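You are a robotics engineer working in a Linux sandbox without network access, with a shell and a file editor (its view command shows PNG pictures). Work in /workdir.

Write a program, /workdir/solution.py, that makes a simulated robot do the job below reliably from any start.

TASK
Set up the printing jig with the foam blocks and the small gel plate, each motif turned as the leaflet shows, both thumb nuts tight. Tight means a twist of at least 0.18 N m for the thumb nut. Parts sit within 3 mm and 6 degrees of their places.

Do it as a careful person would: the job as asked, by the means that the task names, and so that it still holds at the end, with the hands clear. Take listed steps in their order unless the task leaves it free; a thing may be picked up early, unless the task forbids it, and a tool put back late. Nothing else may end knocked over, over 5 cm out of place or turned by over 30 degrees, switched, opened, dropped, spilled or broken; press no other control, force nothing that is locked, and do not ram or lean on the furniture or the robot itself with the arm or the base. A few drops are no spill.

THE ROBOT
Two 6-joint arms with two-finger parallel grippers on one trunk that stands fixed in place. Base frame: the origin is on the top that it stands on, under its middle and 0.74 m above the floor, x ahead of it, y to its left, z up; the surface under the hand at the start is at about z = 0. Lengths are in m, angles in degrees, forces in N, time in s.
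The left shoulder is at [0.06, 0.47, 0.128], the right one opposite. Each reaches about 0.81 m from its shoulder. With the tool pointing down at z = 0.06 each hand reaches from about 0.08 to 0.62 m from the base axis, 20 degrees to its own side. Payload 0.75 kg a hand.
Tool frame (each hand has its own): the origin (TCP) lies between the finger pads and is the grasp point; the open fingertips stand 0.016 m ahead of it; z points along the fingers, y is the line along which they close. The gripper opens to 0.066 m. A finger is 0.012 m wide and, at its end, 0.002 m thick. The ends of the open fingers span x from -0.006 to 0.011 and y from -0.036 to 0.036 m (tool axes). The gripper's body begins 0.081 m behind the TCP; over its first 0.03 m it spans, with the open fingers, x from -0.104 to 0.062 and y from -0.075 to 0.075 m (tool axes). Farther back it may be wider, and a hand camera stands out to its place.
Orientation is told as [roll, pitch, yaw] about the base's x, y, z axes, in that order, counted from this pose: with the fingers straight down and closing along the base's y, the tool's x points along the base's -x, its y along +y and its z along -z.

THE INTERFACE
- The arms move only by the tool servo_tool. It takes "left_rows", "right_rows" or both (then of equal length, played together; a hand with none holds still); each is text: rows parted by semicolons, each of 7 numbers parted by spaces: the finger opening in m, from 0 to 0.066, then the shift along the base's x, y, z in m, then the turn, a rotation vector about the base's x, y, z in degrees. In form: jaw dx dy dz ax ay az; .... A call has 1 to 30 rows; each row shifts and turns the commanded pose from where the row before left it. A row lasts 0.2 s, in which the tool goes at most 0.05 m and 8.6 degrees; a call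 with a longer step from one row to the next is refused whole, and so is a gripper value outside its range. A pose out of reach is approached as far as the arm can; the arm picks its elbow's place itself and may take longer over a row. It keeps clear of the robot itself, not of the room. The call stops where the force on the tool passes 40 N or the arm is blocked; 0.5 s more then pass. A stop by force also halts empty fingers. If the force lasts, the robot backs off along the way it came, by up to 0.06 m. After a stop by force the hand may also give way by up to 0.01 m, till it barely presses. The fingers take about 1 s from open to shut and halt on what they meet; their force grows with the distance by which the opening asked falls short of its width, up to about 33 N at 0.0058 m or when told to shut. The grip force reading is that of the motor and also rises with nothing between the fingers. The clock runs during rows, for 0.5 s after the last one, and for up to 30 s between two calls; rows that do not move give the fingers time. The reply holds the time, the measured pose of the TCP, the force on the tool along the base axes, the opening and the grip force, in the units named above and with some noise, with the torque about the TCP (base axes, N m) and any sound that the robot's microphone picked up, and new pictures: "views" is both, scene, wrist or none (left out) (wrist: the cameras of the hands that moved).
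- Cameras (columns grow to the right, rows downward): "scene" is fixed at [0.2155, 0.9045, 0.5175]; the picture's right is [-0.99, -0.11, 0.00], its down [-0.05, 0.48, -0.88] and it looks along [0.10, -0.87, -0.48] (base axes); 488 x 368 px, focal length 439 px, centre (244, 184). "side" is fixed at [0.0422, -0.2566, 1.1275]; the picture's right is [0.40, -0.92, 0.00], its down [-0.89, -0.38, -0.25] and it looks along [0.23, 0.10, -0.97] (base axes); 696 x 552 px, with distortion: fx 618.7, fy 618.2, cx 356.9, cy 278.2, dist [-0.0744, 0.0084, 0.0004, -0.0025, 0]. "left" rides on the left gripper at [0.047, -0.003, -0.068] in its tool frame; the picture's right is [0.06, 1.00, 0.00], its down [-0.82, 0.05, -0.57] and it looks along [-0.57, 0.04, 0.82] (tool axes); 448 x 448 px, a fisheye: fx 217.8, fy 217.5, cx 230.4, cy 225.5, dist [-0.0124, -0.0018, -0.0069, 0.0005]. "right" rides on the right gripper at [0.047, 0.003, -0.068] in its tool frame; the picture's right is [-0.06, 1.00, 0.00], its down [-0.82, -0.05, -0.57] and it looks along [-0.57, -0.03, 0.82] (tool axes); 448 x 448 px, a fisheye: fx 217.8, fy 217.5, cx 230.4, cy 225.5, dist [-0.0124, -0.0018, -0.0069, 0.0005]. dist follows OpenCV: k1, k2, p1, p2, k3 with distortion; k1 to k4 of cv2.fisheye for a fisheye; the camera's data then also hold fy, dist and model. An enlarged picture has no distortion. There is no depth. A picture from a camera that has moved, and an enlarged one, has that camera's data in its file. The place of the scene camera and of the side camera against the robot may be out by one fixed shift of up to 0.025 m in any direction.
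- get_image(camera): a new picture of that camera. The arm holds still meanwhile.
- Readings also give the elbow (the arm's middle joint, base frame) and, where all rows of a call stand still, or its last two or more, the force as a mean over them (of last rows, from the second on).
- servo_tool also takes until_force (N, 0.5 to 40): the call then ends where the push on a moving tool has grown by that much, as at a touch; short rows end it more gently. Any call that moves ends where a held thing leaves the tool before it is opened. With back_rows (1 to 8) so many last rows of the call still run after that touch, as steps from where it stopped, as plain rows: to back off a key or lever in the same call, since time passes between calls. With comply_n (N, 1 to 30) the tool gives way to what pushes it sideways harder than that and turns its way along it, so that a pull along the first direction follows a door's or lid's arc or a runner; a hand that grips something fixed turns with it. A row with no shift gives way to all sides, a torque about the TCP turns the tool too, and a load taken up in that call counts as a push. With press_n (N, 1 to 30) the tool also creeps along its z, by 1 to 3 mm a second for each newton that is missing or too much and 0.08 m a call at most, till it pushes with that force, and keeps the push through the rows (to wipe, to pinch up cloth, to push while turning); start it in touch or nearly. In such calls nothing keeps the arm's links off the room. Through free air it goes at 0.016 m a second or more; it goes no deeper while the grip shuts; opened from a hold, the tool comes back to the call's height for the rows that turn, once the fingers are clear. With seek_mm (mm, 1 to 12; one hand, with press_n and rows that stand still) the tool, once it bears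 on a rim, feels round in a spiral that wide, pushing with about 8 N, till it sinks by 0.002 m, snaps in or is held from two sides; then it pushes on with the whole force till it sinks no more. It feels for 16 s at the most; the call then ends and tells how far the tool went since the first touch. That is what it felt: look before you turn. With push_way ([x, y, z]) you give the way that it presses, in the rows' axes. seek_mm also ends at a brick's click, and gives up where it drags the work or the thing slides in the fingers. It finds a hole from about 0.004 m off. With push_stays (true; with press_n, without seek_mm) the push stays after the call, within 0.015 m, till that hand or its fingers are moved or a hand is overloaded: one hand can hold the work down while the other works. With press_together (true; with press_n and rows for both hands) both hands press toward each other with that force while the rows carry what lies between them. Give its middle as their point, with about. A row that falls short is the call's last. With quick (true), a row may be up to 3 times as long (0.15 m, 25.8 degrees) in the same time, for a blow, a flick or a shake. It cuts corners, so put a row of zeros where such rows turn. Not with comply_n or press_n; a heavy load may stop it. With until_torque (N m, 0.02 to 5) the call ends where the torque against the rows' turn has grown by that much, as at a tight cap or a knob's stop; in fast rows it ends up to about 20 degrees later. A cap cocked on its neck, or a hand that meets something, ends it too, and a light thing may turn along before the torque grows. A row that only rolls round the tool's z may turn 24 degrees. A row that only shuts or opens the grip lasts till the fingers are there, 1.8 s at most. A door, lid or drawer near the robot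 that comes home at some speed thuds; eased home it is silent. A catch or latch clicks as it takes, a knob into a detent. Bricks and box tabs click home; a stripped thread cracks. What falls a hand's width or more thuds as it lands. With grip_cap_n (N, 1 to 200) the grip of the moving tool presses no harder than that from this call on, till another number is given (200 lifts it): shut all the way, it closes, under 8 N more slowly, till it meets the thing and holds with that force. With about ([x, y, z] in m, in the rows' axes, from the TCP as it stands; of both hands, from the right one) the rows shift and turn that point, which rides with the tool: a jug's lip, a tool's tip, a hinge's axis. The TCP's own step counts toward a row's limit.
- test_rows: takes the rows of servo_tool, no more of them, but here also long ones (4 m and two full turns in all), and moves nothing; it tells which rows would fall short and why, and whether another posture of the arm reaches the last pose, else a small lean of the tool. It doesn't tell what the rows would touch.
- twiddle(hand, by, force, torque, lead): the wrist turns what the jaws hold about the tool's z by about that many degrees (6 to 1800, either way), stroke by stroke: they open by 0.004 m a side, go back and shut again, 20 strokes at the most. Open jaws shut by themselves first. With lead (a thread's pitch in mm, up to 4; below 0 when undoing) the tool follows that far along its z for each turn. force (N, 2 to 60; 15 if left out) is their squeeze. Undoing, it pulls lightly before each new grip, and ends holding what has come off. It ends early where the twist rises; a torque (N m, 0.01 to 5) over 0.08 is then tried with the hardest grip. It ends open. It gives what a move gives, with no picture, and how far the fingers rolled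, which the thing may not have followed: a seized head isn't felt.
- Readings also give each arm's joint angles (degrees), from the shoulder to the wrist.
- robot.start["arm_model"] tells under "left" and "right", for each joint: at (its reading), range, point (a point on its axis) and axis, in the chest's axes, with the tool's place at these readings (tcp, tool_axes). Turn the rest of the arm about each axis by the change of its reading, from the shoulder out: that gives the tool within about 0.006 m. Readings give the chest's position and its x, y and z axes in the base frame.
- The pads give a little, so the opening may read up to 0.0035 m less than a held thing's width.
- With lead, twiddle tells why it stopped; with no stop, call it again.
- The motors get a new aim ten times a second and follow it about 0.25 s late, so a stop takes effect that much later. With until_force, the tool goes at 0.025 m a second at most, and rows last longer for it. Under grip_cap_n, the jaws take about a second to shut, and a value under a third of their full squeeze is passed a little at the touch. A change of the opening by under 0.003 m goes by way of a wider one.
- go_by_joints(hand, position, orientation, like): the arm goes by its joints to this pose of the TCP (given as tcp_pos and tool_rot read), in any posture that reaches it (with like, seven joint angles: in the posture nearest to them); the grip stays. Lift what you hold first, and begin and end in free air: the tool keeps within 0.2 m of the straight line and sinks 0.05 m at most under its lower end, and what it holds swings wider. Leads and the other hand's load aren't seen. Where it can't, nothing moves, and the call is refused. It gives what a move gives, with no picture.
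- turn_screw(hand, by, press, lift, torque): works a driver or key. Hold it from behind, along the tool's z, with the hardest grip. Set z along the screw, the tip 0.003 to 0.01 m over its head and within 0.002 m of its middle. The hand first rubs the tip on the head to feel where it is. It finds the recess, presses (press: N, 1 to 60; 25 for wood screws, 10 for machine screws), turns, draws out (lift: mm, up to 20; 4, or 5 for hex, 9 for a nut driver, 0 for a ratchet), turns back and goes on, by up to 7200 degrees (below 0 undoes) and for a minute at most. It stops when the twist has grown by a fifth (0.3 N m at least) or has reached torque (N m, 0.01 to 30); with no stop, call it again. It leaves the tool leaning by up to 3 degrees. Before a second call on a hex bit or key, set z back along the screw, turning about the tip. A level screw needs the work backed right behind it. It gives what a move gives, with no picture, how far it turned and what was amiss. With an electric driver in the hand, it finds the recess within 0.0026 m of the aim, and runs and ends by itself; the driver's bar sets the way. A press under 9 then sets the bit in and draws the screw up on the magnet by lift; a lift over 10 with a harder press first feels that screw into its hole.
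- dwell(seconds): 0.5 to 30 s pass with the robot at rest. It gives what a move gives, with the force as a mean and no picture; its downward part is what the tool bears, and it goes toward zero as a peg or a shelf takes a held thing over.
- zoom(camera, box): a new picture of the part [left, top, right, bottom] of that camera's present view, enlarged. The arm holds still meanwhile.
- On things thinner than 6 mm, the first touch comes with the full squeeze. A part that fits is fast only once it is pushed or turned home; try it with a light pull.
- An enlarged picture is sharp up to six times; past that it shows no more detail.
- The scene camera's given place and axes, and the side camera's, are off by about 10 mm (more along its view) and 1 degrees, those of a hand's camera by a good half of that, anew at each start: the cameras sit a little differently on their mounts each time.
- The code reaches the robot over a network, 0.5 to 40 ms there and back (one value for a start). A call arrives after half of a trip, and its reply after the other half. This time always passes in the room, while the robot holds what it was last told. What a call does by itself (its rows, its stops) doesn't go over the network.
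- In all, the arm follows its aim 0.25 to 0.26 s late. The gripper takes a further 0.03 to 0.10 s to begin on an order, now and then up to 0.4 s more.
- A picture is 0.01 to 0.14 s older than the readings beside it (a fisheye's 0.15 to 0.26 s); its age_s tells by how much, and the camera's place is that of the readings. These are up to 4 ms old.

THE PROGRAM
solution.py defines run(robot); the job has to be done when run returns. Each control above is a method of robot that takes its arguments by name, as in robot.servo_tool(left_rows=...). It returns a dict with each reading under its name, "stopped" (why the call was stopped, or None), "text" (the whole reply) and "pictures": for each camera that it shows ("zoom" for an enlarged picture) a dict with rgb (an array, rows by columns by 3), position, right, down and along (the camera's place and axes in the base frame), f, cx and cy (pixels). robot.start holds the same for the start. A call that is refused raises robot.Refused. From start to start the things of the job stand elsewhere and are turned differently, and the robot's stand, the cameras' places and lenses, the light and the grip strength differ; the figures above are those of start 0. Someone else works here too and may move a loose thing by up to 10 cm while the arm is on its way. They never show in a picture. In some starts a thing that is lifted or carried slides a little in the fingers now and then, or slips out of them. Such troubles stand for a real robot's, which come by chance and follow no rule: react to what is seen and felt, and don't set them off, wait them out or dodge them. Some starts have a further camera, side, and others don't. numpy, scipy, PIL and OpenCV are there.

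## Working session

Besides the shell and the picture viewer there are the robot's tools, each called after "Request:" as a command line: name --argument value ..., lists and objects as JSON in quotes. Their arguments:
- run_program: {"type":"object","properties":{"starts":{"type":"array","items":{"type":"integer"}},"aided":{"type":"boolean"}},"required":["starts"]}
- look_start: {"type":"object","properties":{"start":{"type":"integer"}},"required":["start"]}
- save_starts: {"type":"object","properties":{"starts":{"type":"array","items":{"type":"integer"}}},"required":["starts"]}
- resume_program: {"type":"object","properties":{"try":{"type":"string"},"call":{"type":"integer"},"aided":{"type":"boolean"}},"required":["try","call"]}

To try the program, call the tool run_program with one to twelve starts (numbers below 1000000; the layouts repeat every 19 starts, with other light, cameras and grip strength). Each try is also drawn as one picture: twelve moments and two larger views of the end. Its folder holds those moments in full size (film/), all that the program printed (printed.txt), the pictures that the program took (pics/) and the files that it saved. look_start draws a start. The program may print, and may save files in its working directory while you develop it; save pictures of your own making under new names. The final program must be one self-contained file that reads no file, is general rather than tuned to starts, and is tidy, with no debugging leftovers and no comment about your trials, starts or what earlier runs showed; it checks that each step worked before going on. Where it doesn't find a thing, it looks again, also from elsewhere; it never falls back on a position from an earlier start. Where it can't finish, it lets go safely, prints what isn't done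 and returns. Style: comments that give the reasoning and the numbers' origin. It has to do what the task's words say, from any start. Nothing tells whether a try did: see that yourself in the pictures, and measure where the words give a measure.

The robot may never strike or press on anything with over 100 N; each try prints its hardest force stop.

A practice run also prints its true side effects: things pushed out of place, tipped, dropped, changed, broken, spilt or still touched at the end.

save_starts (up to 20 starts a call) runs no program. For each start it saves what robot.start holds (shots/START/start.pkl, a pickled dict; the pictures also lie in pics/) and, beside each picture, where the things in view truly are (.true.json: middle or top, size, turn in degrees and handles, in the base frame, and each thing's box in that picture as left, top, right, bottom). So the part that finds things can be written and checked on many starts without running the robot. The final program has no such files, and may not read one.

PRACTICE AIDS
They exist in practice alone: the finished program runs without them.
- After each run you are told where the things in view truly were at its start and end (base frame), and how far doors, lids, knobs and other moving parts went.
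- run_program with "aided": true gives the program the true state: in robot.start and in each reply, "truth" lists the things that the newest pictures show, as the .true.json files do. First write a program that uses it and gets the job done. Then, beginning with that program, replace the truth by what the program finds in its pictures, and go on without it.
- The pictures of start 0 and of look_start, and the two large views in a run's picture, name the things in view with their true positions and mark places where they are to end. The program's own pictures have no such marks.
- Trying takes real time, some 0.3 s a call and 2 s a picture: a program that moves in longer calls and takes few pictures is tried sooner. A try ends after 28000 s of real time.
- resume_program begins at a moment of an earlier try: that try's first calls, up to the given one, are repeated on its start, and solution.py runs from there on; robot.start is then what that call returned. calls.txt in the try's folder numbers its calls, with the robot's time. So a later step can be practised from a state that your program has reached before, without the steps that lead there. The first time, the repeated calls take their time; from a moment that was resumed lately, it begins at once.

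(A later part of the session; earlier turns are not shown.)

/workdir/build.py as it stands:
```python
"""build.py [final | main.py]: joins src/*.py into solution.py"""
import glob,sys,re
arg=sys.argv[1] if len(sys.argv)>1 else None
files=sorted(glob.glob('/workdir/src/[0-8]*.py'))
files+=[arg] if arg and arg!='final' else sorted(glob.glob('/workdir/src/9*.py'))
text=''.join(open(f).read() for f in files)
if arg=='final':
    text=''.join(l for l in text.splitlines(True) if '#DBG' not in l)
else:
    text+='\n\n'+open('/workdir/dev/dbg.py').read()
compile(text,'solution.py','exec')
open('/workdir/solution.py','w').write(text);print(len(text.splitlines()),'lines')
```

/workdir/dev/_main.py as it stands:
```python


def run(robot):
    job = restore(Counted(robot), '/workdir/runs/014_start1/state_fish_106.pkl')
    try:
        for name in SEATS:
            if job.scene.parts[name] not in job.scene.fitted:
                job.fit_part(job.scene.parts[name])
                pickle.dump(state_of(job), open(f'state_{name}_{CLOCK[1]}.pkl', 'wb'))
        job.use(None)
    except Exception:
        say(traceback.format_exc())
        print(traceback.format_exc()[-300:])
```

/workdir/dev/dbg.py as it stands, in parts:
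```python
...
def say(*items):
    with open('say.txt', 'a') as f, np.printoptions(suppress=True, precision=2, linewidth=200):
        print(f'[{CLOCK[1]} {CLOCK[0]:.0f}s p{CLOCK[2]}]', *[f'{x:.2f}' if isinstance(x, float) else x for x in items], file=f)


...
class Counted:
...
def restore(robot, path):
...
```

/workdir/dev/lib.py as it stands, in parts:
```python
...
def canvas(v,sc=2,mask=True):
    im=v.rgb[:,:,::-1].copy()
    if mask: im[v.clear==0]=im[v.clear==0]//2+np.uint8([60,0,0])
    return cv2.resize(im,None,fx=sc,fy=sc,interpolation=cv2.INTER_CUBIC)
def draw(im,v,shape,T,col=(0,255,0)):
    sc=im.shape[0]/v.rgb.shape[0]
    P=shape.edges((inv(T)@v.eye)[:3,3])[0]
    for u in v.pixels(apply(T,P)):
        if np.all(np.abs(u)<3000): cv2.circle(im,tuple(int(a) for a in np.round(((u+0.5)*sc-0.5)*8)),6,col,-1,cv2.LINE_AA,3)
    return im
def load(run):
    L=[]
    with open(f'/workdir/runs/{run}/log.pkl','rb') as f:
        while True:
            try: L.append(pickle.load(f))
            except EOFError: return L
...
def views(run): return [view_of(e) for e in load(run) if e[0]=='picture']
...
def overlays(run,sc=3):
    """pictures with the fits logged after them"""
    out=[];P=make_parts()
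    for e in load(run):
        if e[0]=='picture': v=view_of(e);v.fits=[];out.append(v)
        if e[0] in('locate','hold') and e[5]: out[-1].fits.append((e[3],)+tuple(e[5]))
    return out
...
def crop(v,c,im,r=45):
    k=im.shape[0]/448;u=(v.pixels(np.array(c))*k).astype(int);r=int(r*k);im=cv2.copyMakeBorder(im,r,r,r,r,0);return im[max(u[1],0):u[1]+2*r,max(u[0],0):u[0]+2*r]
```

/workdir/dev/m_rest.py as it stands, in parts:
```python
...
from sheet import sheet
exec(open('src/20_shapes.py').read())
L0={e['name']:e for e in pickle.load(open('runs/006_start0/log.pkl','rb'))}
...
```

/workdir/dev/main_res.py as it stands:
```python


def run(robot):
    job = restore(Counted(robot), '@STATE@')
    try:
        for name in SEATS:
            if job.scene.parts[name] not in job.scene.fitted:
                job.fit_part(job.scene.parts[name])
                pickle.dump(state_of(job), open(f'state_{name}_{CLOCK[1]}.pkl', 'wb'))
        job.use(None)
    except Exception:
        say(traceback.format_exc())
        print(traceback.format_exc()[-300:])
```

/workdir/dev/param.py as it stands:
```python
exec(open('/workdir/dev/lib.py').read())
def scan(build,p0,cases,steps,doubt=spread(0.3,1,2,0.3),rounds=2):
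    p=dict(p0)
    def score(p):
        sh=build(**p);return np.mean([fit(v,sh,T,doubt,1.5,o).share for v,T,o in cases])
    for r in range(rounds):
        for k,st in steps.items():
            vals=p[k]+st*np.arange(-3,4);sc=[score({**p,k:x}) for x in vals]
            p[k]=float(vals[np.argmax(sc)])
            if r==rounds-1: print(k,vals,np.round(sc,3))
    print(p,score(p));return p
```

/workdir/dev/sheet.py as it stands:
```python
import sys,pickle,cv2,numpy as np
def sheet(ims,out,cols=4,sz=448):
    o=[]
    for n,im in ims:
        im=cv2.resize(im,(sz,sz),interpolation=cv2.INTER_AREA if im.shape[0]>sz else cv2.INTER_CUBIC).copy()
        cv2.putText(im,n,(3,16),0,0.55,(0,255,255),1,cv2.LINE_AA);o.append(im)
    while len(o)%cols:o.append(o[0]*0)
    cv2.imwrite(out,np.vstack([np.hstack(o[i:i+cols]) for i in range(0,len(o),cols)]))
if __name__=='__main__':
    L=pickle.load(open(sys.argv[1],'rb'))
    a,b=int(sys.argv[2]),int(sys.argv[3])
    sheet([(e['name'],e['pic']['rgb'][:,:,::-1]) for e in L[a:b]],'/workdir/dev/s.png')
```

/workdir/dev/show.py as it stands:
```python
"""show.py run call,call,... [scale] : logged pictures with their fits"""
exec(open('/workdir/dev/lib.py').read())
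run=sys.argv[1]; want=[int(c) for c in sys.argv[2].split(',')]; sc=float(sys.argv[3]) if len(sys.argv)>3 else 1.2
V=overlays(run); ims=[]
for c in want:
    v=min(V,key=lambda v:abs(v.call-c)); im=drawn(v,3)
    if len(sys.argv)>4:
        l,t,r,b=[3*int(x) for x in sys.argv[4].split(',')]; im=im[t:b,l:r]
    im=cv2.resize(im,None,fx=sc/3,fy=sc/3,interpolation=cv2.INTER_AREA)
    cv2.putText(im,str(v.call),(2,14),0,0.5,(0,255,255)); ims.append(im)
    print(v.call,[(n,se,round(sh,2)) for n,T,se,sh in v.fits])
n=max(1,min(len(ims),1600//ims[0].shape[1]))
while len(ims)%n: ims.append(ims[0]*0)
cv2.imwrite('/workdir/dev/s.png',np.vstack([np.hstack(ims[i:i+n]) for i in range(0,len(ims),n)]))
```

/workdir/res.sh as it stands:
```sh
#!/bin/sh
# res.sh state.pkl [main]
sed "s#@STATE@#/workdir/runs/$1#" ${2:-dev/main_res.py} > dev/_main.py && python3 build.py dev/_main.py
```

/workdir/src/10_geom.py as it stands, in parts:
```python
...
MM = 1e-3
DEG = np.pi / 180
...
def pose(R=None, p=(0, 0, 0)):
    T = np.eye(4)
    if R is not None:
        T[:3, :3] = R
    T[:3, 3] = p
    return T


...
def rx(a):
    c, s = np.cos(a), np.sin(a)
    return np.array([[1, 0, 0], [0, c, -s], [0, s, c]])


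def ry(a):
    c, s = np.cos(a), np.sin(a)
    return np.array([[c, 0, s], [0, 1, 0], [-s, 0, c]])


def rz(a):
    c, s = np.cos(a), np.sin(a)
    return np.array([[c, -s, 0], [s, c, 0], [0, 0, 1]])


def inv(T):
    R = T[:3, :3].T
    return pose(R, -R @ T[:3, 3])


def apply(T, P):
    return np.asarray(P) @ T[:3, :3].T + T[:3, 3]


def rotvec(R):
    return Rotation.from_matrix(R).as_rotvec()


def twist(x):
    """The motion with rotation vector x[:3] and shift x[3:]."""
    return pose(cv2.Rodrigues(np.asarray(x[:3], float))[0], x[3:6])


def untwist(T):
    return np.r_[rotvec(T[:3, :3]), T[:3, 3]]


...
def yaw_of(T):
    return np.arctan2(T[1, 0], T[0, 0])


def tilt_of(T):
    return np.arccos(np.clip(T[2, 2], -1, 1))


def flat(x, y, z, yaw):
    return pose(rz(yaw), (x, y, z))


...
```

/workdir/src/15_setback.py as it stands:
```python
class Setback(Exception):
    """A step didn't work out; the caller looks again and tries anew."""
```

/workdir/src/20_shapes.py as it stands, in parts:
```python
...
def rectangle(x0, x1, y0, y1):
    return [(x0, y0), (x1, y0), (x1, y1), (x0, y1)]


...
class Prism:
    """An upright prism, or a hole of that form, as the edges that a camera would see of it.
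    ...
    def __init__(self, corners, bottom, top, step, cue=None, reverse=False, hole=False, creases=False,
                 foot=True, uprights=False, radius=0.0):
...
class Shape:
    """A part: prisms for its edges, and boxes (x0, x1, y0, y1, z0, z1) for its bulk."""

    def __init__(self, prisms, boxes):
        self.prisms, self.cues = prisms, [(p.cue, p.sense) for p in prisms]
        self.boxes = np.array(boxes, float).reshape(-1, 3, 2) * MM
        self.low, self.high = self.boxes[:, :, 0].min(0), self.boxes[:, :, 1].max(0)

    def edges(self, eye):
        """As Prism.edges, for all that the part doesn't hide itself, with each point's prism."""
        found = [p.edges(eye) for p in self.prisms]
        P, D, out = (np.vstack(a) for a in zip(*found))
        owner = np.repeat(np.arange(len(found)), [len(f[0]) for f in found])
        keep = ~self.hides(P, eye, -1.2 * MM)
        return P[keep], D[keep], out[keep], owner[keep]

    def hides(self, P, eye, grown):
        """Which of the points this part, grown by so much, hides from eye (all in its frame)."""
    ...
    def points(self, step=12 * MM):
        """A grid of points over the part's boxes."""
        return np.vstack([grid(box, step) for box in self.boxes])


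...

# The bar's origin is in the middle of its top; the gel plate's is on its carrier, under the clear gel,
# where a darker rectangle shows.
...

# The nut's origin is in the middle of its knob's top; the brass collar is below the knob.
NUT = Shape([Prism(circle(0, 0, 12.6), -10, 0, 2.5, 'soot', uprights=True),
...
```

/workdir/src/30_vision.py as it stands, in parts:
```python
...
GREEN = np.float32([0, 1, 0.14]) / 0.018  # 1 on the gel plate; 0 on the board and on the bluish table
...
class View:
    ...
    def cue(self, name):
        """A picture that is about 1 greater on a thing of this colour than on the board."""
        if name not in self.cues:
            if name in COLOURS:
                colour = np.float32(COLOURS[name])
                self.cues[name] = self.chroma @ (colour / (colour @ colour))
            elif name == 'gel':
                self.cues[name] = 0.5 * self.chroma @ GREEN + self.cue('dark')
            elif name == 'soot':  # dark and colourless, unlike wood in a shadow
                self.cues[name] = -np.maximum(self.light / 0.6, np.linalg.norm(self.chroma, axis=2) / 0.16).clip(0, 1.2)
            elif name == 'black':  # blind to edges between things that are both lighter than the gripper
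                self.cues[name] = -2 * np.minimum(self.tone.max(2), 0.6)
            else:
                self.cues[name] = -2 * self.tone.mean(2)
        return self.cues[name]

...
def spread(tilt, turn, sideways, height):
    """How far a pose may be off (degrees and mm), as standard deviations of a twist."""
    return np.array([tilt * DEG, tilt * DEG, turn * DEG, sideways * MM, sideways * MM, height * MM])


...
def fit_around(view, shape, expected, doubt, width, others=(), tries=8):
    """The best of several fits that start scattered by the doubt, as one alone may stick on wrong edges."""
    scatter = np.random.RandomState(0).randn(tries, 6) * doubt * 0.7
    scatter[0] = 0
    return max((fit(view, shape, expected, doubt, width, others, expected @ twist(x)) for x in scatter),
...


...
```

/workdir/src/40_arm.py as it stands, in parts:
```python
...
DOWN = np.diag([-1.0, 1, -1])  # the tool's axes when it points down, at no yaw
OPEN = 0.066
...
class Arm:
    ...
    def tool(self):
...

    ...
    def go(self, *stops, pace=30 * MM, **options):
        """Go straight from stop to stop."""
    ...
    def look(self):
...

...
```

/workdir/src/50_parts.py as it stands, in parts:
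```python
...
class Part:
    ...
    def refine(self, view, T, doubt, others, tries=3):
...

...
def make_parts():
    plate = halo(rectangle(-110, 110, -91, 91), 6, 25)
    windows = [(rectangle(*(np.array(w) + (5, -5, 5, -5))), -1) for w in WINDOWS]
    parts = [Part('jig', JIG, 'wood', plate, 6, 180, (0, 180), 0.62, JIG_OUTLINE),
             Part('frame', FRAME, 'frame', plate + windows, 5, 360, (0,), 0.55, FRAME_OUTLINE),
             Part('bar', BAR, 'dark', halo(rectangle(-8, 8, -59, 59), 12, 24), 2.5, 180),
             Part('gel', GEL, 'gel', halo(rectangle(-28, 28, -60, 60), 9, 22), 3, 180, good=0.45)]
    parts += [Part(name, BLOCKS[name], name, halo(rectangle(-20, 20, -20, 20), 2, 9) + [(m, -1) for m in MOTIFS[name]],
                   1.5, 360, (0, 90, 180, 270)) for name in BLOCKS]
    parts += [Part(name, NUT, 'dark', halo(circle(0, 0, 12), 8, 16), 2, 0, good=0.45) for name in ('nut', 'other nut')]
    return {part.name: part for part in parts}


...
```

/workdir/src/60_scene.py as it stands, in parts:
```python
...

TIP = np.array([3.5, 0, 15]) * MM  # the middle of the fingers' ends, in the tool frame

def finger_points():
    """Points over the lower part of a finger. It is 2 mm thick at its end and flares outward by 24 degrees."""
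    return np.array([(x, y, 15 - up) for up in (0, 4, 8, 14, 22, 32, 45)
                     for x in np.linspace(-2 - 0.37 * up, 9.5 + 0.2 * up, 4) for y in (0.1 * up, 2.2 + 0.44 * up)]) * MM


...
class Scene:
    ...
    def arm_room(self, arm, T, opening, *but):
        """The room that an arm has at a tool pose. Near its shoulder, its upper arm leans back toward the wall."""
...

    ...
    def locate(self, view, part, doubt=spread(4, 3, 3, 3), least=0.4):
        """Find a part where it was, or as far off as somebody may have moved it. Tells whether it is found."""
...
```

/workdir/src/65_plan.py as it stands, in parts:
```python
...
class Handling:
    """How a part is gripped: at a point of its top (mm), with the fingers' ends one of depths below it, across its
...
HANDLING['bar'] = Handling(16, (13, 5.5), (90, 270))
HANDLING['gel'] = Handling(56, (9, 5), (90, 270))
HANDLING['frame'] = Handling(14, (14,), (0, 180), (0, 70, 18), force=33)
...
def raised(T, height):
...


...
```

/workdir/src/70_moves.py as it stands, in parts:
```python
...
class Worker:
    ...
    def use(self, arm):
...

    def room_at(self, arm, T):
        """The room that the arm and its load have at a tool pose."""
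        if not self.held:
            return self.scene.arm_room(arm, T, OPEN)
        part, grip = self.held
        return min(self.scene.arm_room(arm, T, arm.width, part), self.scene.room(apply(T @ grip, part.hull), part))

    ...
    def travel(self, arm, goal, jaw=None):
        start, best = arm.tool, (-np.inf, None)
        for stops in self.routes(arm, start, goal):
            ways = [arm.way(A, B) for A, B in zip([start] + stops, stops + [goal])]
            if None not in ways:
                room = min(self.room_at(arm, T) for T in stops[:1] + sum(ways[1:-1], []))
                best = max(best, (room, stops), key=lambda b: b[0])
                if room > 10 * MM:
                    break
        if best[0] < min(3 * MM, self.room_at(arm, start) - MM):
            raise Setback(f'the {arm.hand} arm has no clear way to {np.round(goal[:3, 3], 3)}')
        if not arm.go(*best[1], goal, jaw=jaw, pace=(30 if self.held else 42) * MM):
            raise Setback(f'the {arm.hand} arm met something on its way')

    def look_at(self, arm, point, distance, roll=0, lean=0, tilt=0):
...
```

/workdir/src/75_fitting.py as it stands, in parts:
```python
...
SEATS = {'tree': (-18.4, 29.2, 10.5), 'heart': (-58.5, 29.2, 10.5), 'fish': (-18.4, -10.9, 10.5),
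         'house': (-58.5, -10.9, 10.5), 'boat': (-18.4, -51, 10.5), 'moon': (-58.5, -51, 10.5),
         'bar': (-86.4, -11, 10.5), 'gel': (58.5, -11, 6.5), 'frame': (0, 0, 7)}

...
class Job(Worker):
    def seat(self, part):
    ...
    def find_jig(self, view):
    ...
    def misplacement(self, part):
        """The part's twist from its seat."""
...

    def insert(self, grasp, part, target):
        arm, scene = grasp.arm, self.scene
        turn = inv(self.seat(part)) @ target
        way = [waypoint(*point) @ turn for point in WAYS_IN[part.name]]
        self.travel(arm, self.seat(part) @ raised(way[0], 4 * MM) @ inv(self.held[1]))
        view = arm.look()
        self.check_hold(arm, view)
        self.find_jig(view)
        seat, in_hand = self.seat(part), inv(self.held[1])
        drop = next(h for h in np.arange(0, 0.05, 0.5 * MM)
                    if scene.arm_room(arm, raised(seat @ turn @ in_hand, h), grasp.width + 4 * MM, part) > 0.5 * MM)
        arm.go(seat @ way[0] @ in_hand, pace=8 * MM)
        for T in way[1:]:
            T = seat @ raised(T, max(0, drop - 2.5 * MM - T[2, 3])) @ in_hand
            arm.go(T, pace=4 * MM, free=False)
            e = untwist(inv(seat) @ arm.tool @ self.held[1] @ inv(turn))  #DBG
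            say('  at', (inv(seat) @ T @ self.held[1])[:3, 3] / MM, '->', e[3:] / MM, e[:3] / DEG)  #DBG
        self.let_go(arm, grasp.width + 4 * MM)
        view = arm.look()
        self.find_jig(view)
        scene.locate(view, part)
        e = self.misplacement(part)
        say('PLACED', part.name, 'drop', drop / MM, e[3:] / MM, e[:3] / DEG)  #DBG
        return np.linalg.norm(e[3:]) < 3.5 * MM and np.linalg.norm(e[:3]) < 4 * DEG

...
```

```bash
cd /workdir && python3 - <<'E'
p='src/75_fitting.py';s=open(p).read()
s=s.replace('''    def insert(self, grasp, part, target):''','''    def poke(self, *points):
        """Lead the end of the shut fingers down to the first point and on through the others, and up again.

        The points are in the jig's frame and may lie within what is touched. Returns where the end got to."""
        jig, options = self.scene.jig.T, []
        for arm in self.arms:
            for turn in range(0, 360, 90):
                for pitch in (0, -12, 12, -25, 25):
                    R = jig[:3, :3] @ rz(turn * DEG) @ DOWN @ ry(pitch * DEG)
                    poses = [pose(R, p - R @ TIP) for p in apply(jig, points)]
                    poses = [raised(poses[0], 18 * MM)] + poses
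                    if all(map(arm.reaches, poses)) and self.scene.arm_room(arm, poses[0], 0) > 0:
                        turning = np.linalg.norm(rotvec(R.T @ arm.tool[:3, :3]))
                        options.append((abs(pitch) + 40 * (arm not in self.busy) + 5 * turning, arm, poses))
        if not options:
            raise Setback('no hand reaches into the jig')
        _, arm, poses = min(options, key=lambda o: o[0])
        self.use(arm)
        self.travel(arm, poses[0], 0)
        for T in poses[1:]:
            arm.go(T, pace=5 * MM, free=False)
        end = apply(inv(jig) @ arm.tool, TIP)
        say('  poke', np.array(points[-1]) / MM, '->', end / MM)  #DBG
        arm.go(raised(arm.tool, 15 * MM), pace=10 * MM)
        return end

    def insert(self, grasp, part, target):''')
s=s.replace('''        view = arm.look()
        self.find_jig(view)
        scene.locate(view, part)
''','''        view = arm.look()
        if part.name != 'frame':
            self.find_jig(view)
        scene.locate(view, part)
        if part.name in ('bar', 'gel'):
            for y in (-45, 45):
                self.poke((np.array(SEATS[part.name]) + (0, y, -6)) * MM)
            self.poke(np.array([16, 0, -6]) * MM)
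            say('seen', self.misplacement(part) * np.repeat([1 / DEG, 1 / MM], 3))
            part.T = self.seat(part)
''')
open(p,'w').write(s)
p='src/70_moves.py';s=open(p).read()
s=s.replace('''            return self.scene.arm_room(arm, T, OPEN)
''','''            return self.scene.arm_room(arm, T, OPEN if jaw is None else max(jaw, arm.width))
''').replace("def room_at(self, arm, T):","def room_at(self, arm, T, jaw=None):").replace("self.room_at(arm, T) for T in stops[:1]","self.room_at(arm, T, jaw) for T in stops[:1]").replace("self.room_at(arm, start) - MM","self.room_at(arm, start, jaw) - MM")
open(p,'w').write(s)
E
ls runs/015_start1 | grep state; ./res.sh 015_start1/state_moon_157.pkl
```

```text
state_boat_141.pkl
state_house_124.pkl
state_moon_157.pkl
1433 lines
```

Request:
resume_program --try "015_start1" --call 157

```text
start 1: the program ran to its end; ended at 370 s after 41 calls; force stops 0; side effects: pj gel is still touched; picture: runs/016_start1/film.png
truly, at the start (base frame, m): printing jig middle [0.314, 0.002, 0.025], turned -90.0 degrees; pink heart block middle [0.232, 0.377, 0.017], turned 7.0 degrees; green tree block middle [0.436, 0.361, 0.017], turned -131.0 degrees; yellow house block middle [0.397, 0.277, 0.017], turned -166.0 degrees; blue fish block middle [0.161, 0.12, 0.017], turned -59.0 degrees; purple moon block middle [0.391, 0.198, 0.017], turned -91.0 degrees; orange boat block middle [0.304, 0.16, 0.017], turned 177.0 degrees; black lock bar middle [0.157, 0.273, 0.016], turned 50.0 degrees; small gel plate middle [0.266, 0.508, 0.015], turned -161.0 degrees; red paper frame middle [0.289, -0.318, 0.025], turned 171.0 degrees; thumb nut middle [0.173, -0.162, 0.014], turned 127.0 degrees; thumb nut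 middle [0.285, -0.506, 0.008], turned 9.0 degrees; white work board middle [0.423, 0.002, 0.007], turned -90.0 degrees; leaflet middle [0.572, 0.002, 0.139], turned -90.0 degrees
truly, at the end (base frame, m): printing jig middle [0.314, 0.002, 0.025], turned -90.0 degrees; pink heart block middle [0.344, 0.06, 0.029], turned -90.0 degrees; green tree block middle [0.344, 0.02, 0.029], turned -90.0 degrees; yellow house block middle [0.303, 0.06, 0.029], turned -90.0 degrees; blue fish block middle [0.304, 0.02, 0.029], turned -90.0 degrees; purple moon block middle [0.263, 0.059, 0.029], turned -90.0 degrees; orange boat block middle [0.264, 0.02, 0.029], turned -90.0 degrees; black lock bar middle [0.302, 0.088, 0.028], turned -90.0 degrees; small gel plate middle [0.3, -0.055, 0.056], turned -91.0 degrees; red paper frame middle [0.29, -0.318, 0.025], turned 171.0 degrees; thumb nut middle [0.173, -0.162, 0.014], turned 127.0 degrees; thumb nut middle [0.285, -0.506, 0.008], turned 9.0 degrees; white work board middle [0.423, 0.002, 0.007], turned -90.0 degrees; leaflet middle [0.572, 0.002, 0.139], turned -90.0 degrees
rt(grasp, part, target):
         ~~~~~~~~~~~^^^^^^^^^^^^^^^^^^^^^
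  File "solution.py", line 1321, in insert
    self.find_jig(view)
    ~~~~~~~~~~~~~^^^^^^
  File "solution.py", line 1274, in find_jig
    raise Setback('the jig is not where it was')
<run_path>.Setback: the jig is not where it was
```

```bash
cd /workdir && grep -v '^ ' runs/016_start1/say.txt | cut -c1-170 | grep -v 'grip \['; python3 - <<'E'
exec(open('/workdir/dev/lib.py').read())
print([v.call for v in overlays('016_start1')])
E
```

```text
[157 291s p40] plan bar ('left', 270, 0, 5.5) 11.25
[159 294s p41]   doubt bar 106 0.01
[159 294s p41] seen bar [-0.59 -5.55  3.75] [ 67.24 -30.86   7.37] tilt 1.71 z 26.74 0.03
[159 294s p41] plan bar ('left', 270, 0, 5.5) 11.25
[161 297s p42] seen bar [-0.22  0.32 -0.34] [ 0.24 -0.09 -0.7 ] tilt 1.34 z 26.05 0.03
[169 311s p43] hold bar 89 0.86 [-0.88  0.68 -0.05] [-0.93  0.48 -0.48] tip in part [ 0.71 -0.79 -4.94] w 15.10
[169 311s p43]   doubt jig 124 0.66
[171 314s p43]   at [-4.  -0.  13.5] -> [-4.11 -0.24 14.31] [ 0.08  0.21 -0.16]
[172 315s p43]   at [ 4.  -0.  13.5] -> [-0.04 -0.92 11.87] [-0.24  0.61  0.24]
[173 316s p43]   at [ 3. -0.  3.] -> [ 0.04 -0.9   8.16] [-0.23  0.62  0.15]
[177 320s p44]   doubt bar 96 0.59
[179 324s p44]   poke [-86.4 -56.    4.5] -> [-84.65 -55.41  11.46]
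[182 328s p44]   poke [-86.4  34.    4.5] -> [-85.78  36.26  11.57]
[185 333s p44]   poke [16.  0. -6.] -> [17.19 -0.4   1.06]
[186 334s p44] seen [-0.05  0.41  0.29  0.24  2.34  7.76]
[186 334s p44] PLACED bar drop 5.50 [0. 0. 0.] [0. 0. 0.]
[186 334s p44] plan gel ('left', 90, 10, 5) 3.68
[190 349s p45] seen gel [-3.87  6.59 -3.37] [ 2.74  2.66 -9.34] tilt 8.81 z 12.94 0.07
[198 370s p46] hold gel 208 0.40 [-1.18 -7.04  0.2 ] [0.14 0.88 3.83] tip in part [-1.1  -0.29 -8.14] w 56.10
[198 370s p46]   doubt jig 21 0.83
[198 370s p46] SETBACK the jig is not where it was
[198 370s p46] Traceback (most recent call last):
<run_path>.Setback: the jig is not where it was

[159, 161, 169, 177, 190, 198]
```

```bash
cd /workdir && python3 dev/show.py 016_start1 190,198 1.78
```

```text
190 [('gel', 228, np.float64(0.67))]
198 [('gel', 208, np.float64(0.4))]
```

View /workdir/dev/s.png

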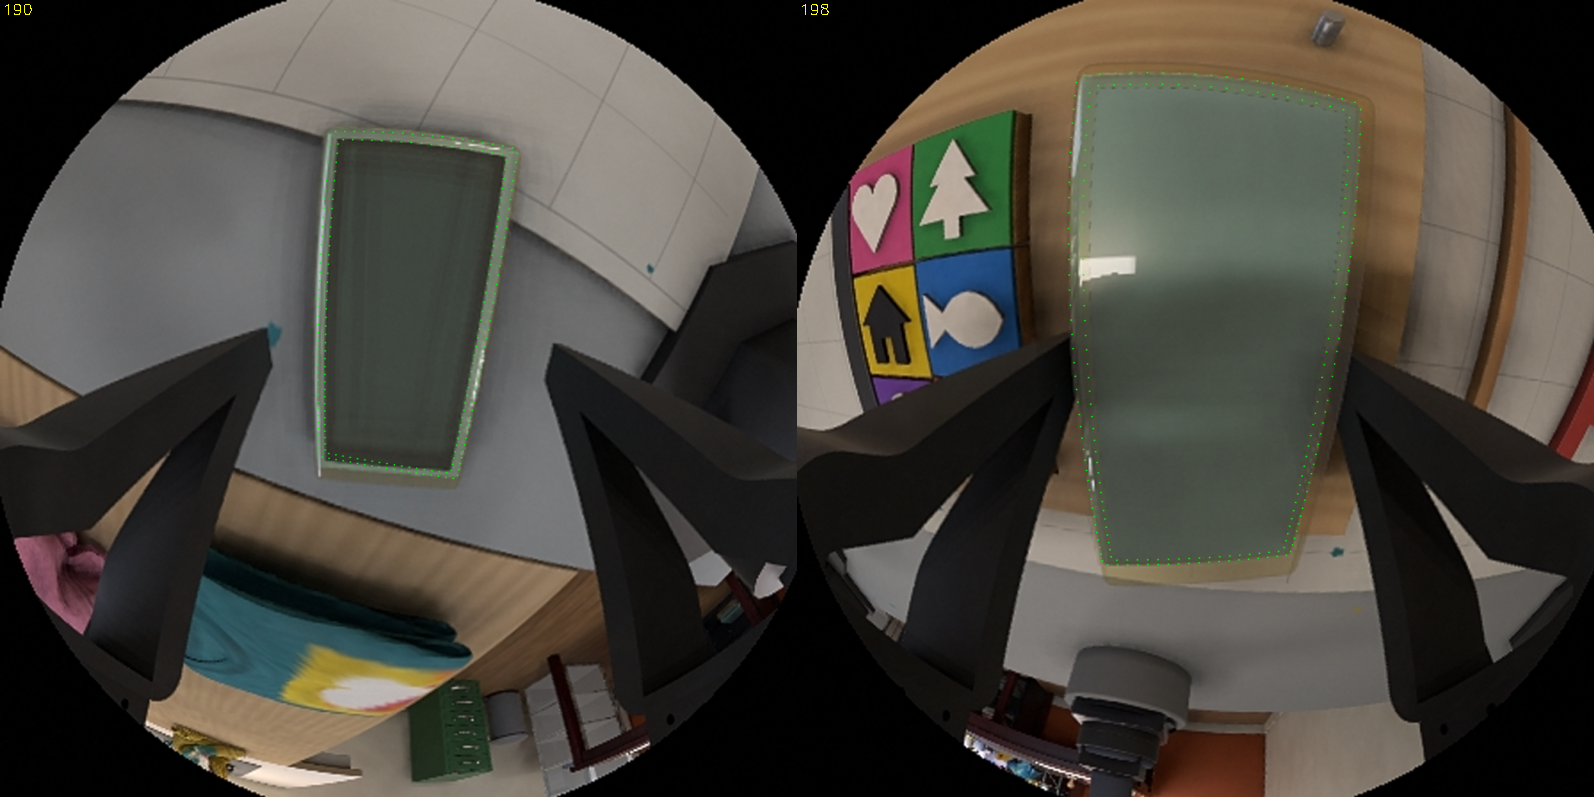

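```bash
cd /workdir && python3 - <<'E'
p='src/30_vision.py';s=open(p).read()
s=s.replace("self.cues[name] = 0.5 * self.chroma @ GREEN + self.cue('dark')","self.cues[name] = 0.6 * np.minimum(self.chroma @ GREEN, 1)")
open(p,'w').write(s)
E
cat > dev/m_gel.py <<'E'
exec(open('/workdir/dev/param.py').read())
V={v.call:v for v in overlays('016_start1')}
def build(w=28,l=60,h=0,r=1.2): return Shape([Prism(rectangle(-w,w,-l,l),-16,h,3,'gel',uprights=True,radius=r)],[(-w,w,-l,l,-16,h)])
sh=build();ims=[]
for c in (190,198):
    v=V[c];T=v.fits[0][1]
    f=fit_around(v,sh,T,spread(6,3,3,6),4,(),16);print(c,f.T[:3,3]/MM,tilt_of(f.T)/DEG,yaw_of(f.T)/DEG,f.share,'tip',apply(inv(f.T)@v.arm.tool,TIP)/MM,rotvec((inv(f.T)@v.arm.tool)[:3,:3]@(rz(np.pi/2)@DOWN).T)/DEG)
    im=draw(canvas(v,4,False),v,sh,f.T);ims.append(cv2.resize(im[100:1400,500:1400],None,fx=.6,fy=.6,interpolation=cv2.INTER_AREA))
    if c==190: ims.append(cv2.resize(cv2.applyColorMap(np.uint8(np.clip(128+200*v.cue('gel'),0,255)),cv2.COLORMAP_TURBO)[25:350,125:350],ims[0].shape[1::-1]))
cv2.imwrite('dev/s.png',np.hstack(ims))
E
python3 dev/m_gel.py
```

```text
190 [265.17 504.7   14.34] 0.9264257036635088 17.72240842661454 0.7314949471242143 tip [-1.42 -1.94 37.31] [-8.35  1.12  3.55]
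198 [295.63 -58.15  58.19] 11.369725616981746 88.88438403248453 0.8153259155274548 tip [-0.96 -0.04 -7.98] [-9.27  7.35  0.53]
```

View /workdir/dev/s.png

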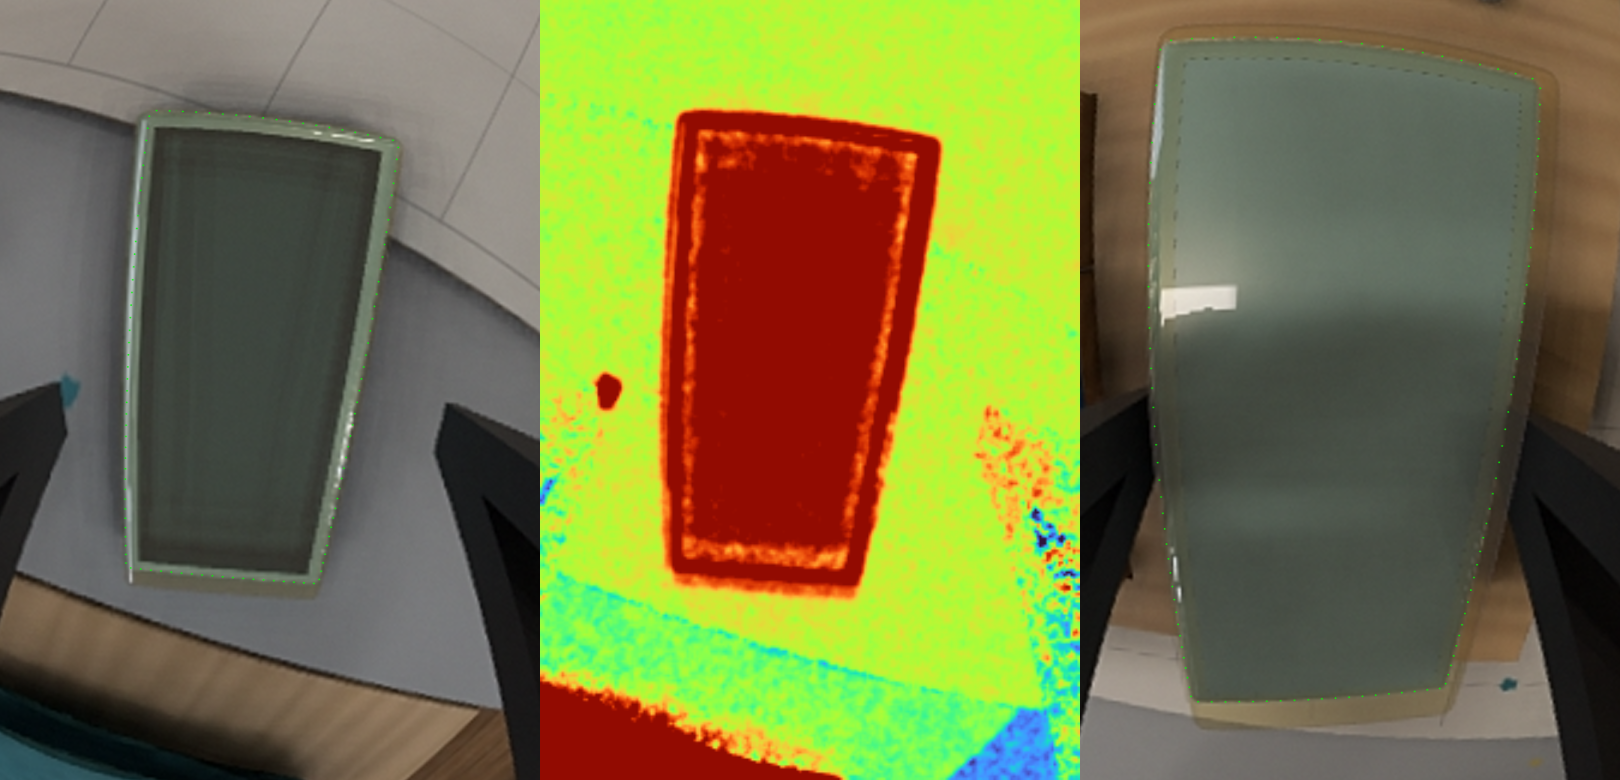

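```bash
cd /workdir && cat > dev/main_meas.py <<'E'


def run(robot):
    job = restore(Counted(robot), '@STATE@')
    L, R = job.arms
    P = job.scene.parts
    try:
        for arm, name, specs in ((L, 'gel', ((0, 0, 0, .07), (90, 0, 0, .07), (0, 0, 45, .08), (90, 35, 10, .08), (-90, -35, 10, .08), (170, 0, 10, .07))),
                                 (R, 'frame', ((0, 0, 0, .12), (90, 0, 0, .12), (-90, 25, 20, .12), (170, 0, 40, .12))),
                                 (R, 'nut', ((0, 0, 0, .05), (90, 0, 0, .05), (170, 0, 40, .06), (-90, 30, 0, .06)))):
            for roll, lean, tilt, d in specs:
                try:
                    job.look_at(arm, P[name].T[:3, 3], d, roll, lean, tilt)
                    say(name, roll, lean, tilt)
                except Setback as e:
                    say(e)
    except Exception:
        say(traceback.format_exc())
E
./res.sh 016_start1/state_bar_186.pkl dev/main_meas.py
```

```text
1438 lines
```

Request:
resume_program --try "016_start1" --call 186

```text
start 1: the program ran to its end; ended at 432 s after 31 calls; force stops 0; side effects: none; picture: runs/017_start1/film.png
truly, at the start (base frame, m): printing jig middle [0.314, 0.002, 0.025], turned -90.0 degrees; pink heart block middle [0.232, 0.377, 0.017], turned 7.0 degrees; green tree block middle [0.436, 0.361, 0.017], turned -131.0 degrees; yellow house block middle [0.397, 0.277, 0.017], turned -166.0 degrees; blue fish block middle [0.161, 0.12, 0.017], turned -59.0 degrees; purple moon block middle [0.391, 0.198, 0.017], turned -91.0 degrees; orange boat block middle [0.304, 0.16, 0.017], turned 177.0 degrees; black lock bar middle [0.157, 0.273, 0.016], turned 50.0 degrees; small gel plate middle [0.266, 0.508, 0.015], turned -161.0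 degrees; red paper frame middle [0.289, -0.318, 0.025], turned 171.0 degrees; thumb nut middle [0.173, -0.162, 0.014], turned 127.0 degrees; thumb nut middle [0.285, -0.506, 0.008], turned 9.0 degrees; white work board middle [0.423, 0.002, 0.007], turned -90.0 degrees; leaflet middle [0.572, 0.002, 0.139], turned -90.0 degrees
truly, at the end (base frame, m): printing jig middle [0.314, 0.002, 0.025], turned -90.0 degrees; pink heart block middle [0.344, 0.06, 0.029], turned -90.0 degrees; green tree block middle [0.344, 0.02, 0.029], turned -90.0 degrees; yellow house block middle [0.303, 0.06, 0.029], turned -90.0 degrees; blue fish block middle [0.304, 0.02, 0.029], turned -90.0 degrees; purple moon block middle [0.263, 0.059, 0.029], turned -90.0 degrees; orange boat block middle [0.264, 0.02, 0.029], turned -90.0 degrees; black lock bar middle [0.302, 0.088, 0.028], turned -90.0 degrees; small gel plate middle [0.266, 0.508, 0.015], turned -161.0 degrees; red paper frame middle [0.29, -0.318, 0.025], turned 171.0 degrees; thumb nut middle [0.173, -0.162, 0.014], turned 127.0 degrees; thumb nut middle [0.285, -0.506, 0.008], turned 9.0 degrees; white work board middle [0.423, 0.002, 0.007], turned -90.0 degrees; folded teal t-shirt middle [0.242, 0.736, 0.03], turned -89.0 degrees; folded teal t-shirt middle [0.248, 0.742, 0.01], turned -91.0 degrees; pink t-shirt middle [0.459, 0.752, 0.033]
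```

```bash
cd /workdir && cat > dev/m_gel2.py <<'E'
exec(open('/workdir/dev/param.py').read())
V=views('017_start1')
def build(w=28,l=60,h=0,r=1.2): return Shape([Prism(rectangle(-w,w,-l,l),-12,h,3,'gel',uprights=True,radius=r)],[(-w,w,-l,l,-12,h)])
sh=build();ims=[]
T0=flat(.265,.505,.016,17.7*DEG)
for v in V[:6]:
    f=fit_around(v,sh,T0,spread(4,3,3,4),4,(),12);print(v.call,f.T[:3,3]/MM,tilt_of(f.T)/DEG,f.T[:3,2],yaw_of(f.T)/DEG,f.share,v.eye[:3,3]/MM)
    im=draw(canvas(v,3,False),v,sh,f.T);ims.append((str(v.call),crop(v,f.T[:3,3],im,110)))
sheet(ims,'dev/s.png',3,530)
E
python3 dev/m_gel2.py
```

```text
189 [265.7  504.93  19.69] 2.190094957361257 [-0.    0.04  1.  ] 18.445421268598526 0.7208342295151792 [236.54 494.81 155.09]
191 [264.32 507.09  15.77] 6.360279469410324 [-0.03  0.11  0.99] 18.81401040095304 0.7113680519159846 [259.02 529.16 155.56]
193 [264.82 505.99  16.33] 3.143765716238038 [0.   0.05 1.  ] 18.159681146934545 0.7497437843070803 [169.85 485.18 129.75]
195 [266.01 504.2   19.29] 2.376994855137066 [ 0.04 -0.02  1.  ] 18.680485225552562 0.6963722512558623 [249.74 440.09 152.66]
198 [264.85 506.78  19.3 ] 6.17967085752839 [0.   0.11 0.99] 18.35053129285182 0.7514287000301055 [236.32 556.19 153.93]
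201 [264.78 506.19  16.55] 3.2122027709518695 [-0.02  0.05  1.  ] 18.308536336830347 0.6908265747490374 [268.05 508.99 155.78]
```

View /workdir/dev/s.png

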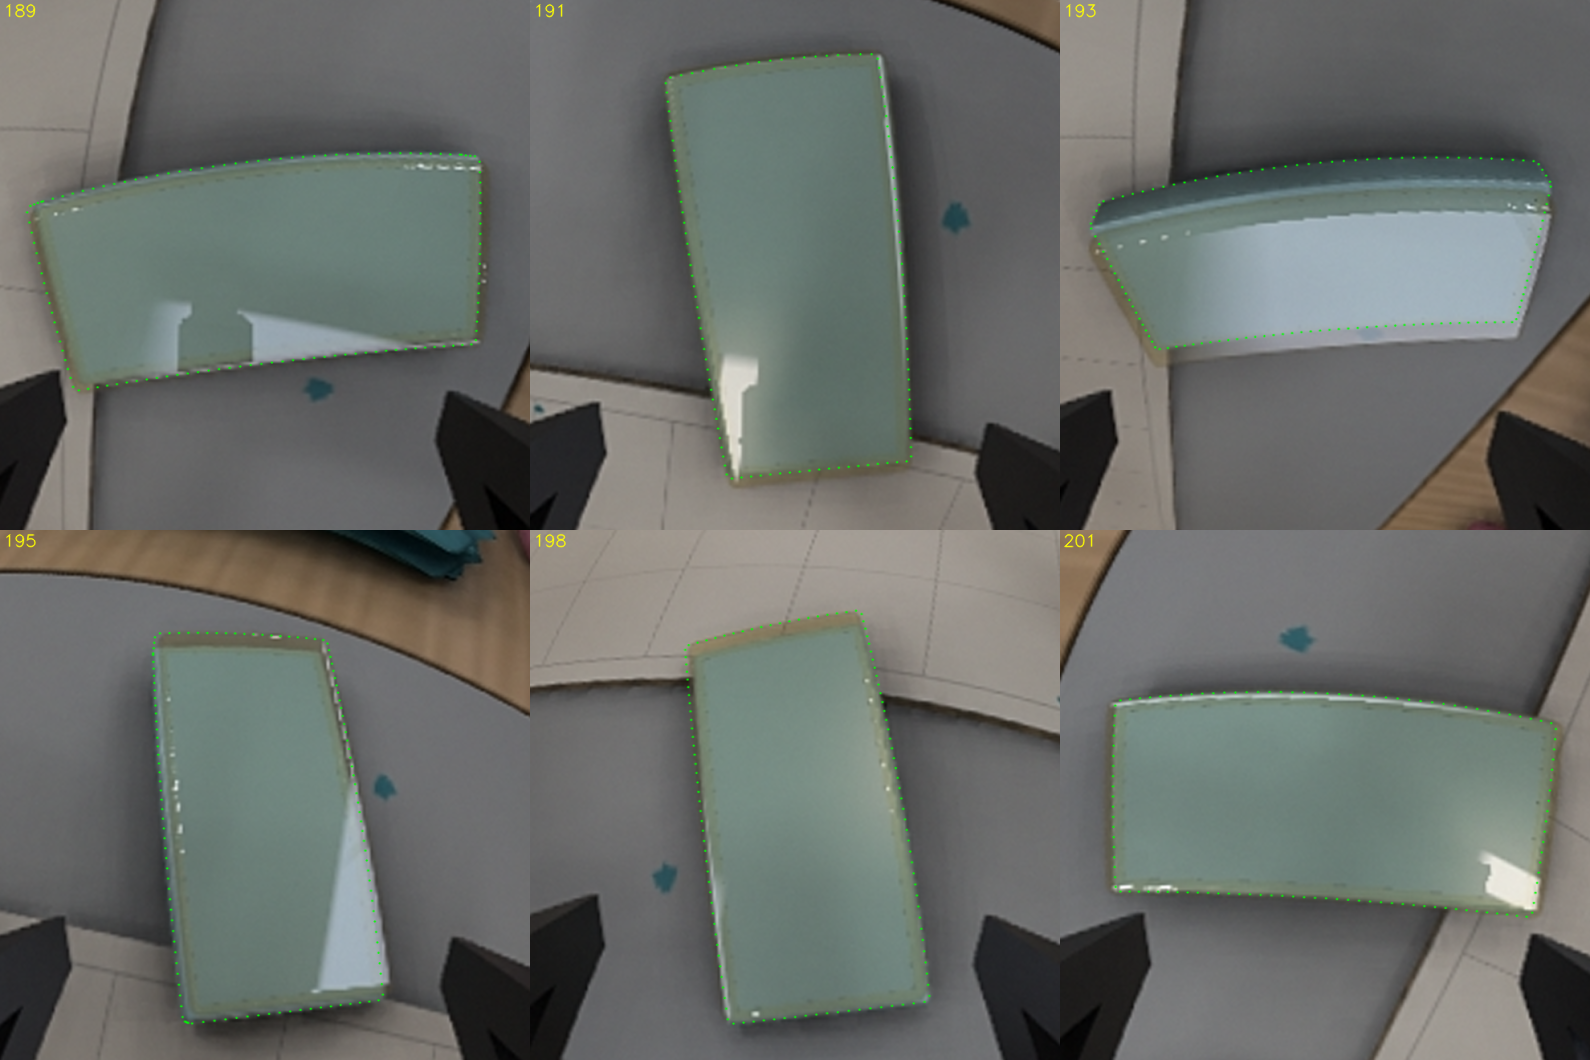

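```bash
cd /workdir && cat > dev/m_gel3.py <<'E'
exec(open('/workdir/dev/param.py').read())
V=views('017_start1')[:6]+[v for v in views('016_start1') if v.call==190]
# origin at the bottom here
def build(w=28,l=60,h=13,r=1.0,top=22,gw=28,gl=60,gr=3):
    return Shape([Prism(rectangle(-w,w,-l,l),0,h,3,'gel',uprights=True,radius=r),Prism(rectangle(-gw,gw,-gl,gl),h,top,3,foot=False,radius=gr)],[(-w,w,-l,l,0,h)])
T0=flat(.265,.506,.004,18.4*DEG)@pose(rx(-3*DEG))
print(T0[:3,2])
p=scan(build,dict(w=28,l=60,h=13,r=1.0,top=22,gw=28,gl=60,gr=3),[(v,T0,[]) for v in V],dict(h=.7,top=.7,w=.3,l=.3,r=.4,gr=.6,gw=.3,gl=.3),spread(.3,.5,1,.5),rounds=2)
sh=build(**p)
for v in V:
    f=fit_around(v,sh,T0@twist(np.r_[.03,.02,.01,.001,.001,.002]),spread(4,3,3,4),4,(),8);print(v.call,untwist(inv(T0)@f.T)*np.repeat([1/DEG,1/MM],3),f.share)
E
python3 dev/m_gel3.py
```

```text
[-0.02  0.05  1.  ]
h [11.6 12.3 13.  13.7 14.4 15.1 15.8] [0.69 0.71 0.71 0.71 0.69 0.68 0.67]
top [19.2 19.9 20.6 21.3 22.  22.7 23.4] [0.68 0.69 0.71 0.71 0.7  0.68 0.64]
w [26.5 26.8 27.1 27.4 27.7 28.  28.3] [0.64 0.68 0.7  0.71 0.72 0.72 0.7 ]
l [59.1 59.4 59.7 60.  60.3 60.6 60.9] [0.69 0.71 0.72 0.72 0.72 0.71 0.7 ]
r [-0.2  0.2  0.6  1.   1.4  1.8  2.2] [0.7  0.71 0.72 0.72 0.72 0.72 0.71]
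gr [2.4 3.  3.6 4.2 4.8 5.4 6. ] [0.68 0.7  0.71 0.72 0.73 0.72 0.72]
gw [26.2 26.5 26.8 27.1 27.4 27.7 28. ] [0.7  0.72 0.72 0.73 0.71 0.69 0.68]
gl [59.4 59.7 60.  60.3 60.6 60.9 61.2] [0.71 0.72 0.72 0.73 0.72 0.71 0.7 ]
{'w': 27.7, 'l': 60.0, 'h': 13.0, 'r': 1.4, 'top': 21.3, 'gw': 27.1, 'gl': 60.3, 'gr': 4.8} 0.7258934018055344
189 [ 0.55  0.66  0.1   0.02 -0.45 -0.05] 0.732042487126203
191 [-2.84  1.78  0.43 -0.54 -0.57 -0.69] 0.7351819877648759
193 [ 0.29  0.47 -0.08 -0.21 -0.95 -0.28] 0.7321077610415841
195 [-0.05  0.45 -0.12  0.01 -2.39 -0.07] 0.7540284467858884
198 [ 0.59  0.51  0.11 -0.69 -0.23 -0.9 ] 0.7560789035188262
201 [-0.67  0.96 -0.03 -0.2  -0.52 -0.3 ] 0.7526742347230225
190 [ 2.37  0.46 -0.6  -0.42 -1.   -1.28] 0.6999021921051188
```

```bash
cd /workdir && python3 - <<'E'
p='src/20_shapes.py';s=open(p).read()
a=s.index("# The bar's origin");b=s.index("BAR = ")
s=s[:a]+"# The bar's origin is in the middle of its top; the gel plate's is on its green carrier, under the clear gel.\n"+s[b:]
a=s.index("GEL = ");b=s.index("# The nut's origin")
s=s[:a]+'''GEL = Shape([Prism(rectangle(-27.7, 27.7, -60, 60), -13, 0, 3, 'gel', uprights=True, radius=1.4),
             Prism(rectangle(-27.1, 27.1, -60.2, 60.2), 0, 8.4, 3, foot=False, radius=4.6)],
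            [(-28, 28, -60, 60, -13, 8.5)], clear=True)

'''+s[b:]
s=s.replace('''    def __init__(self, prisms, boxes):
        self.prisms, self.cues = prisms, [(p.cue, p.sense) for p in prisms]''','''    def __init__(self, prisms, boxes, clear=False):
        self.prisms, self.cues, self.clear = prisms, [(p.cue, p.sense) for p in prisms], clear''')
s=s.replace("keep = ~self.hides(P, eye, -1.2 * MM)","keep = self.clear | ~self.hides(P, eye, -1.2 * MM)")
open(p,'w').write(s)
p='src/50_parts.py';s=open(p).read()
s=s.replace("9, 22), 3, 180, good=0.45)","9, 22), 3, 180, good=0.5)")
open(p,'w').write(s)
p='src/65_plan.py';s=open(p).read()
s=s.replace("Handling(56, (9, 5), (90, 270))","Handling(56, (16, 10.5), (90, 270), (0, 0, 8.5))")
open(p,'w').write(s)
p='src/60_scene.py';s=open(p).read()
s=s.replace("TIP = np.array([3.5, 0, 15])","TIP = np.array([3.5, 0, 16])").replace("(x, y, 15 - up)","(x, y, 16 - up)")
open(p,'w').write(s)
p='src/75_fitting.py';s=open(p).read()
s=s.replace("'gel': (58.5, -11, 6.5)","'gel': (58.5, -11, 3.5)")
open(p,'w').write(s)
E
cat > dev/m_fn.py <<'E'
exec(open('/workdir/dev/param.py').read())
V=views('017_start1')[6:]
S=pickle.load(open('runs/016_start1/state_bar_186.pkl','rb'))['parts'];P=make_parts();ims=[]
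for v,n in zip(V,['frame']*4+['nut']*4):
    f=P[n].refine(v,S[n],spread(3,2,3,3),[],6);print(v.call,f.T[:3,3]/MM,f.T[:3,2],yaw_of(f.T)/DEG,f.share,v.eye[:3,3]/MM)
    im=draw(canvas(v,4,False),v,P[n].shape,f.T);ims.append((str(v.call),crop(v,f.T[:3,3],im,150 if n=='frame' else 36)))
sheet(ims,'dev/s.png',4,400)
E
python3 dev/m_fn.py
```

```text
205 [ 284.58 -321.68   19.47] [0.01 0.06 1.  ] 170.70098037628446 0.8423862828505627 [ 262.54 -342.21  204.26]
207 [ 284.76 -322.17   19.34] [0.   0.05 1.  ] 170.71976866286008 0.8557025101081658 [ 265.43 -298.79  205.65]
210 [ 283.93 -322.21   19.04] [0.   0.05 1.  ] 170.75225253320158 0.8355082332507761 [ 302.99 -436.37  166.53]
212 [ 284.35 -320.98   20.06] [0.01 0.06 1.  ] 170.76078728272876 0.8539920278077724 [ 164.39 -195.15  138.96]
214 [ 168.74 -164.45   22.32] [-0.02  0.    1.  ] -0.053161083124655485 0.8377008130532702 [ 138.89 -159.69  138.77]
217 [ 169.26 -165.47   21.9 ] [-0.03  0.01  1.  ] 0.07716441559751552 0.7459612367724021 [ 254.54 -190.84  115.05]
```

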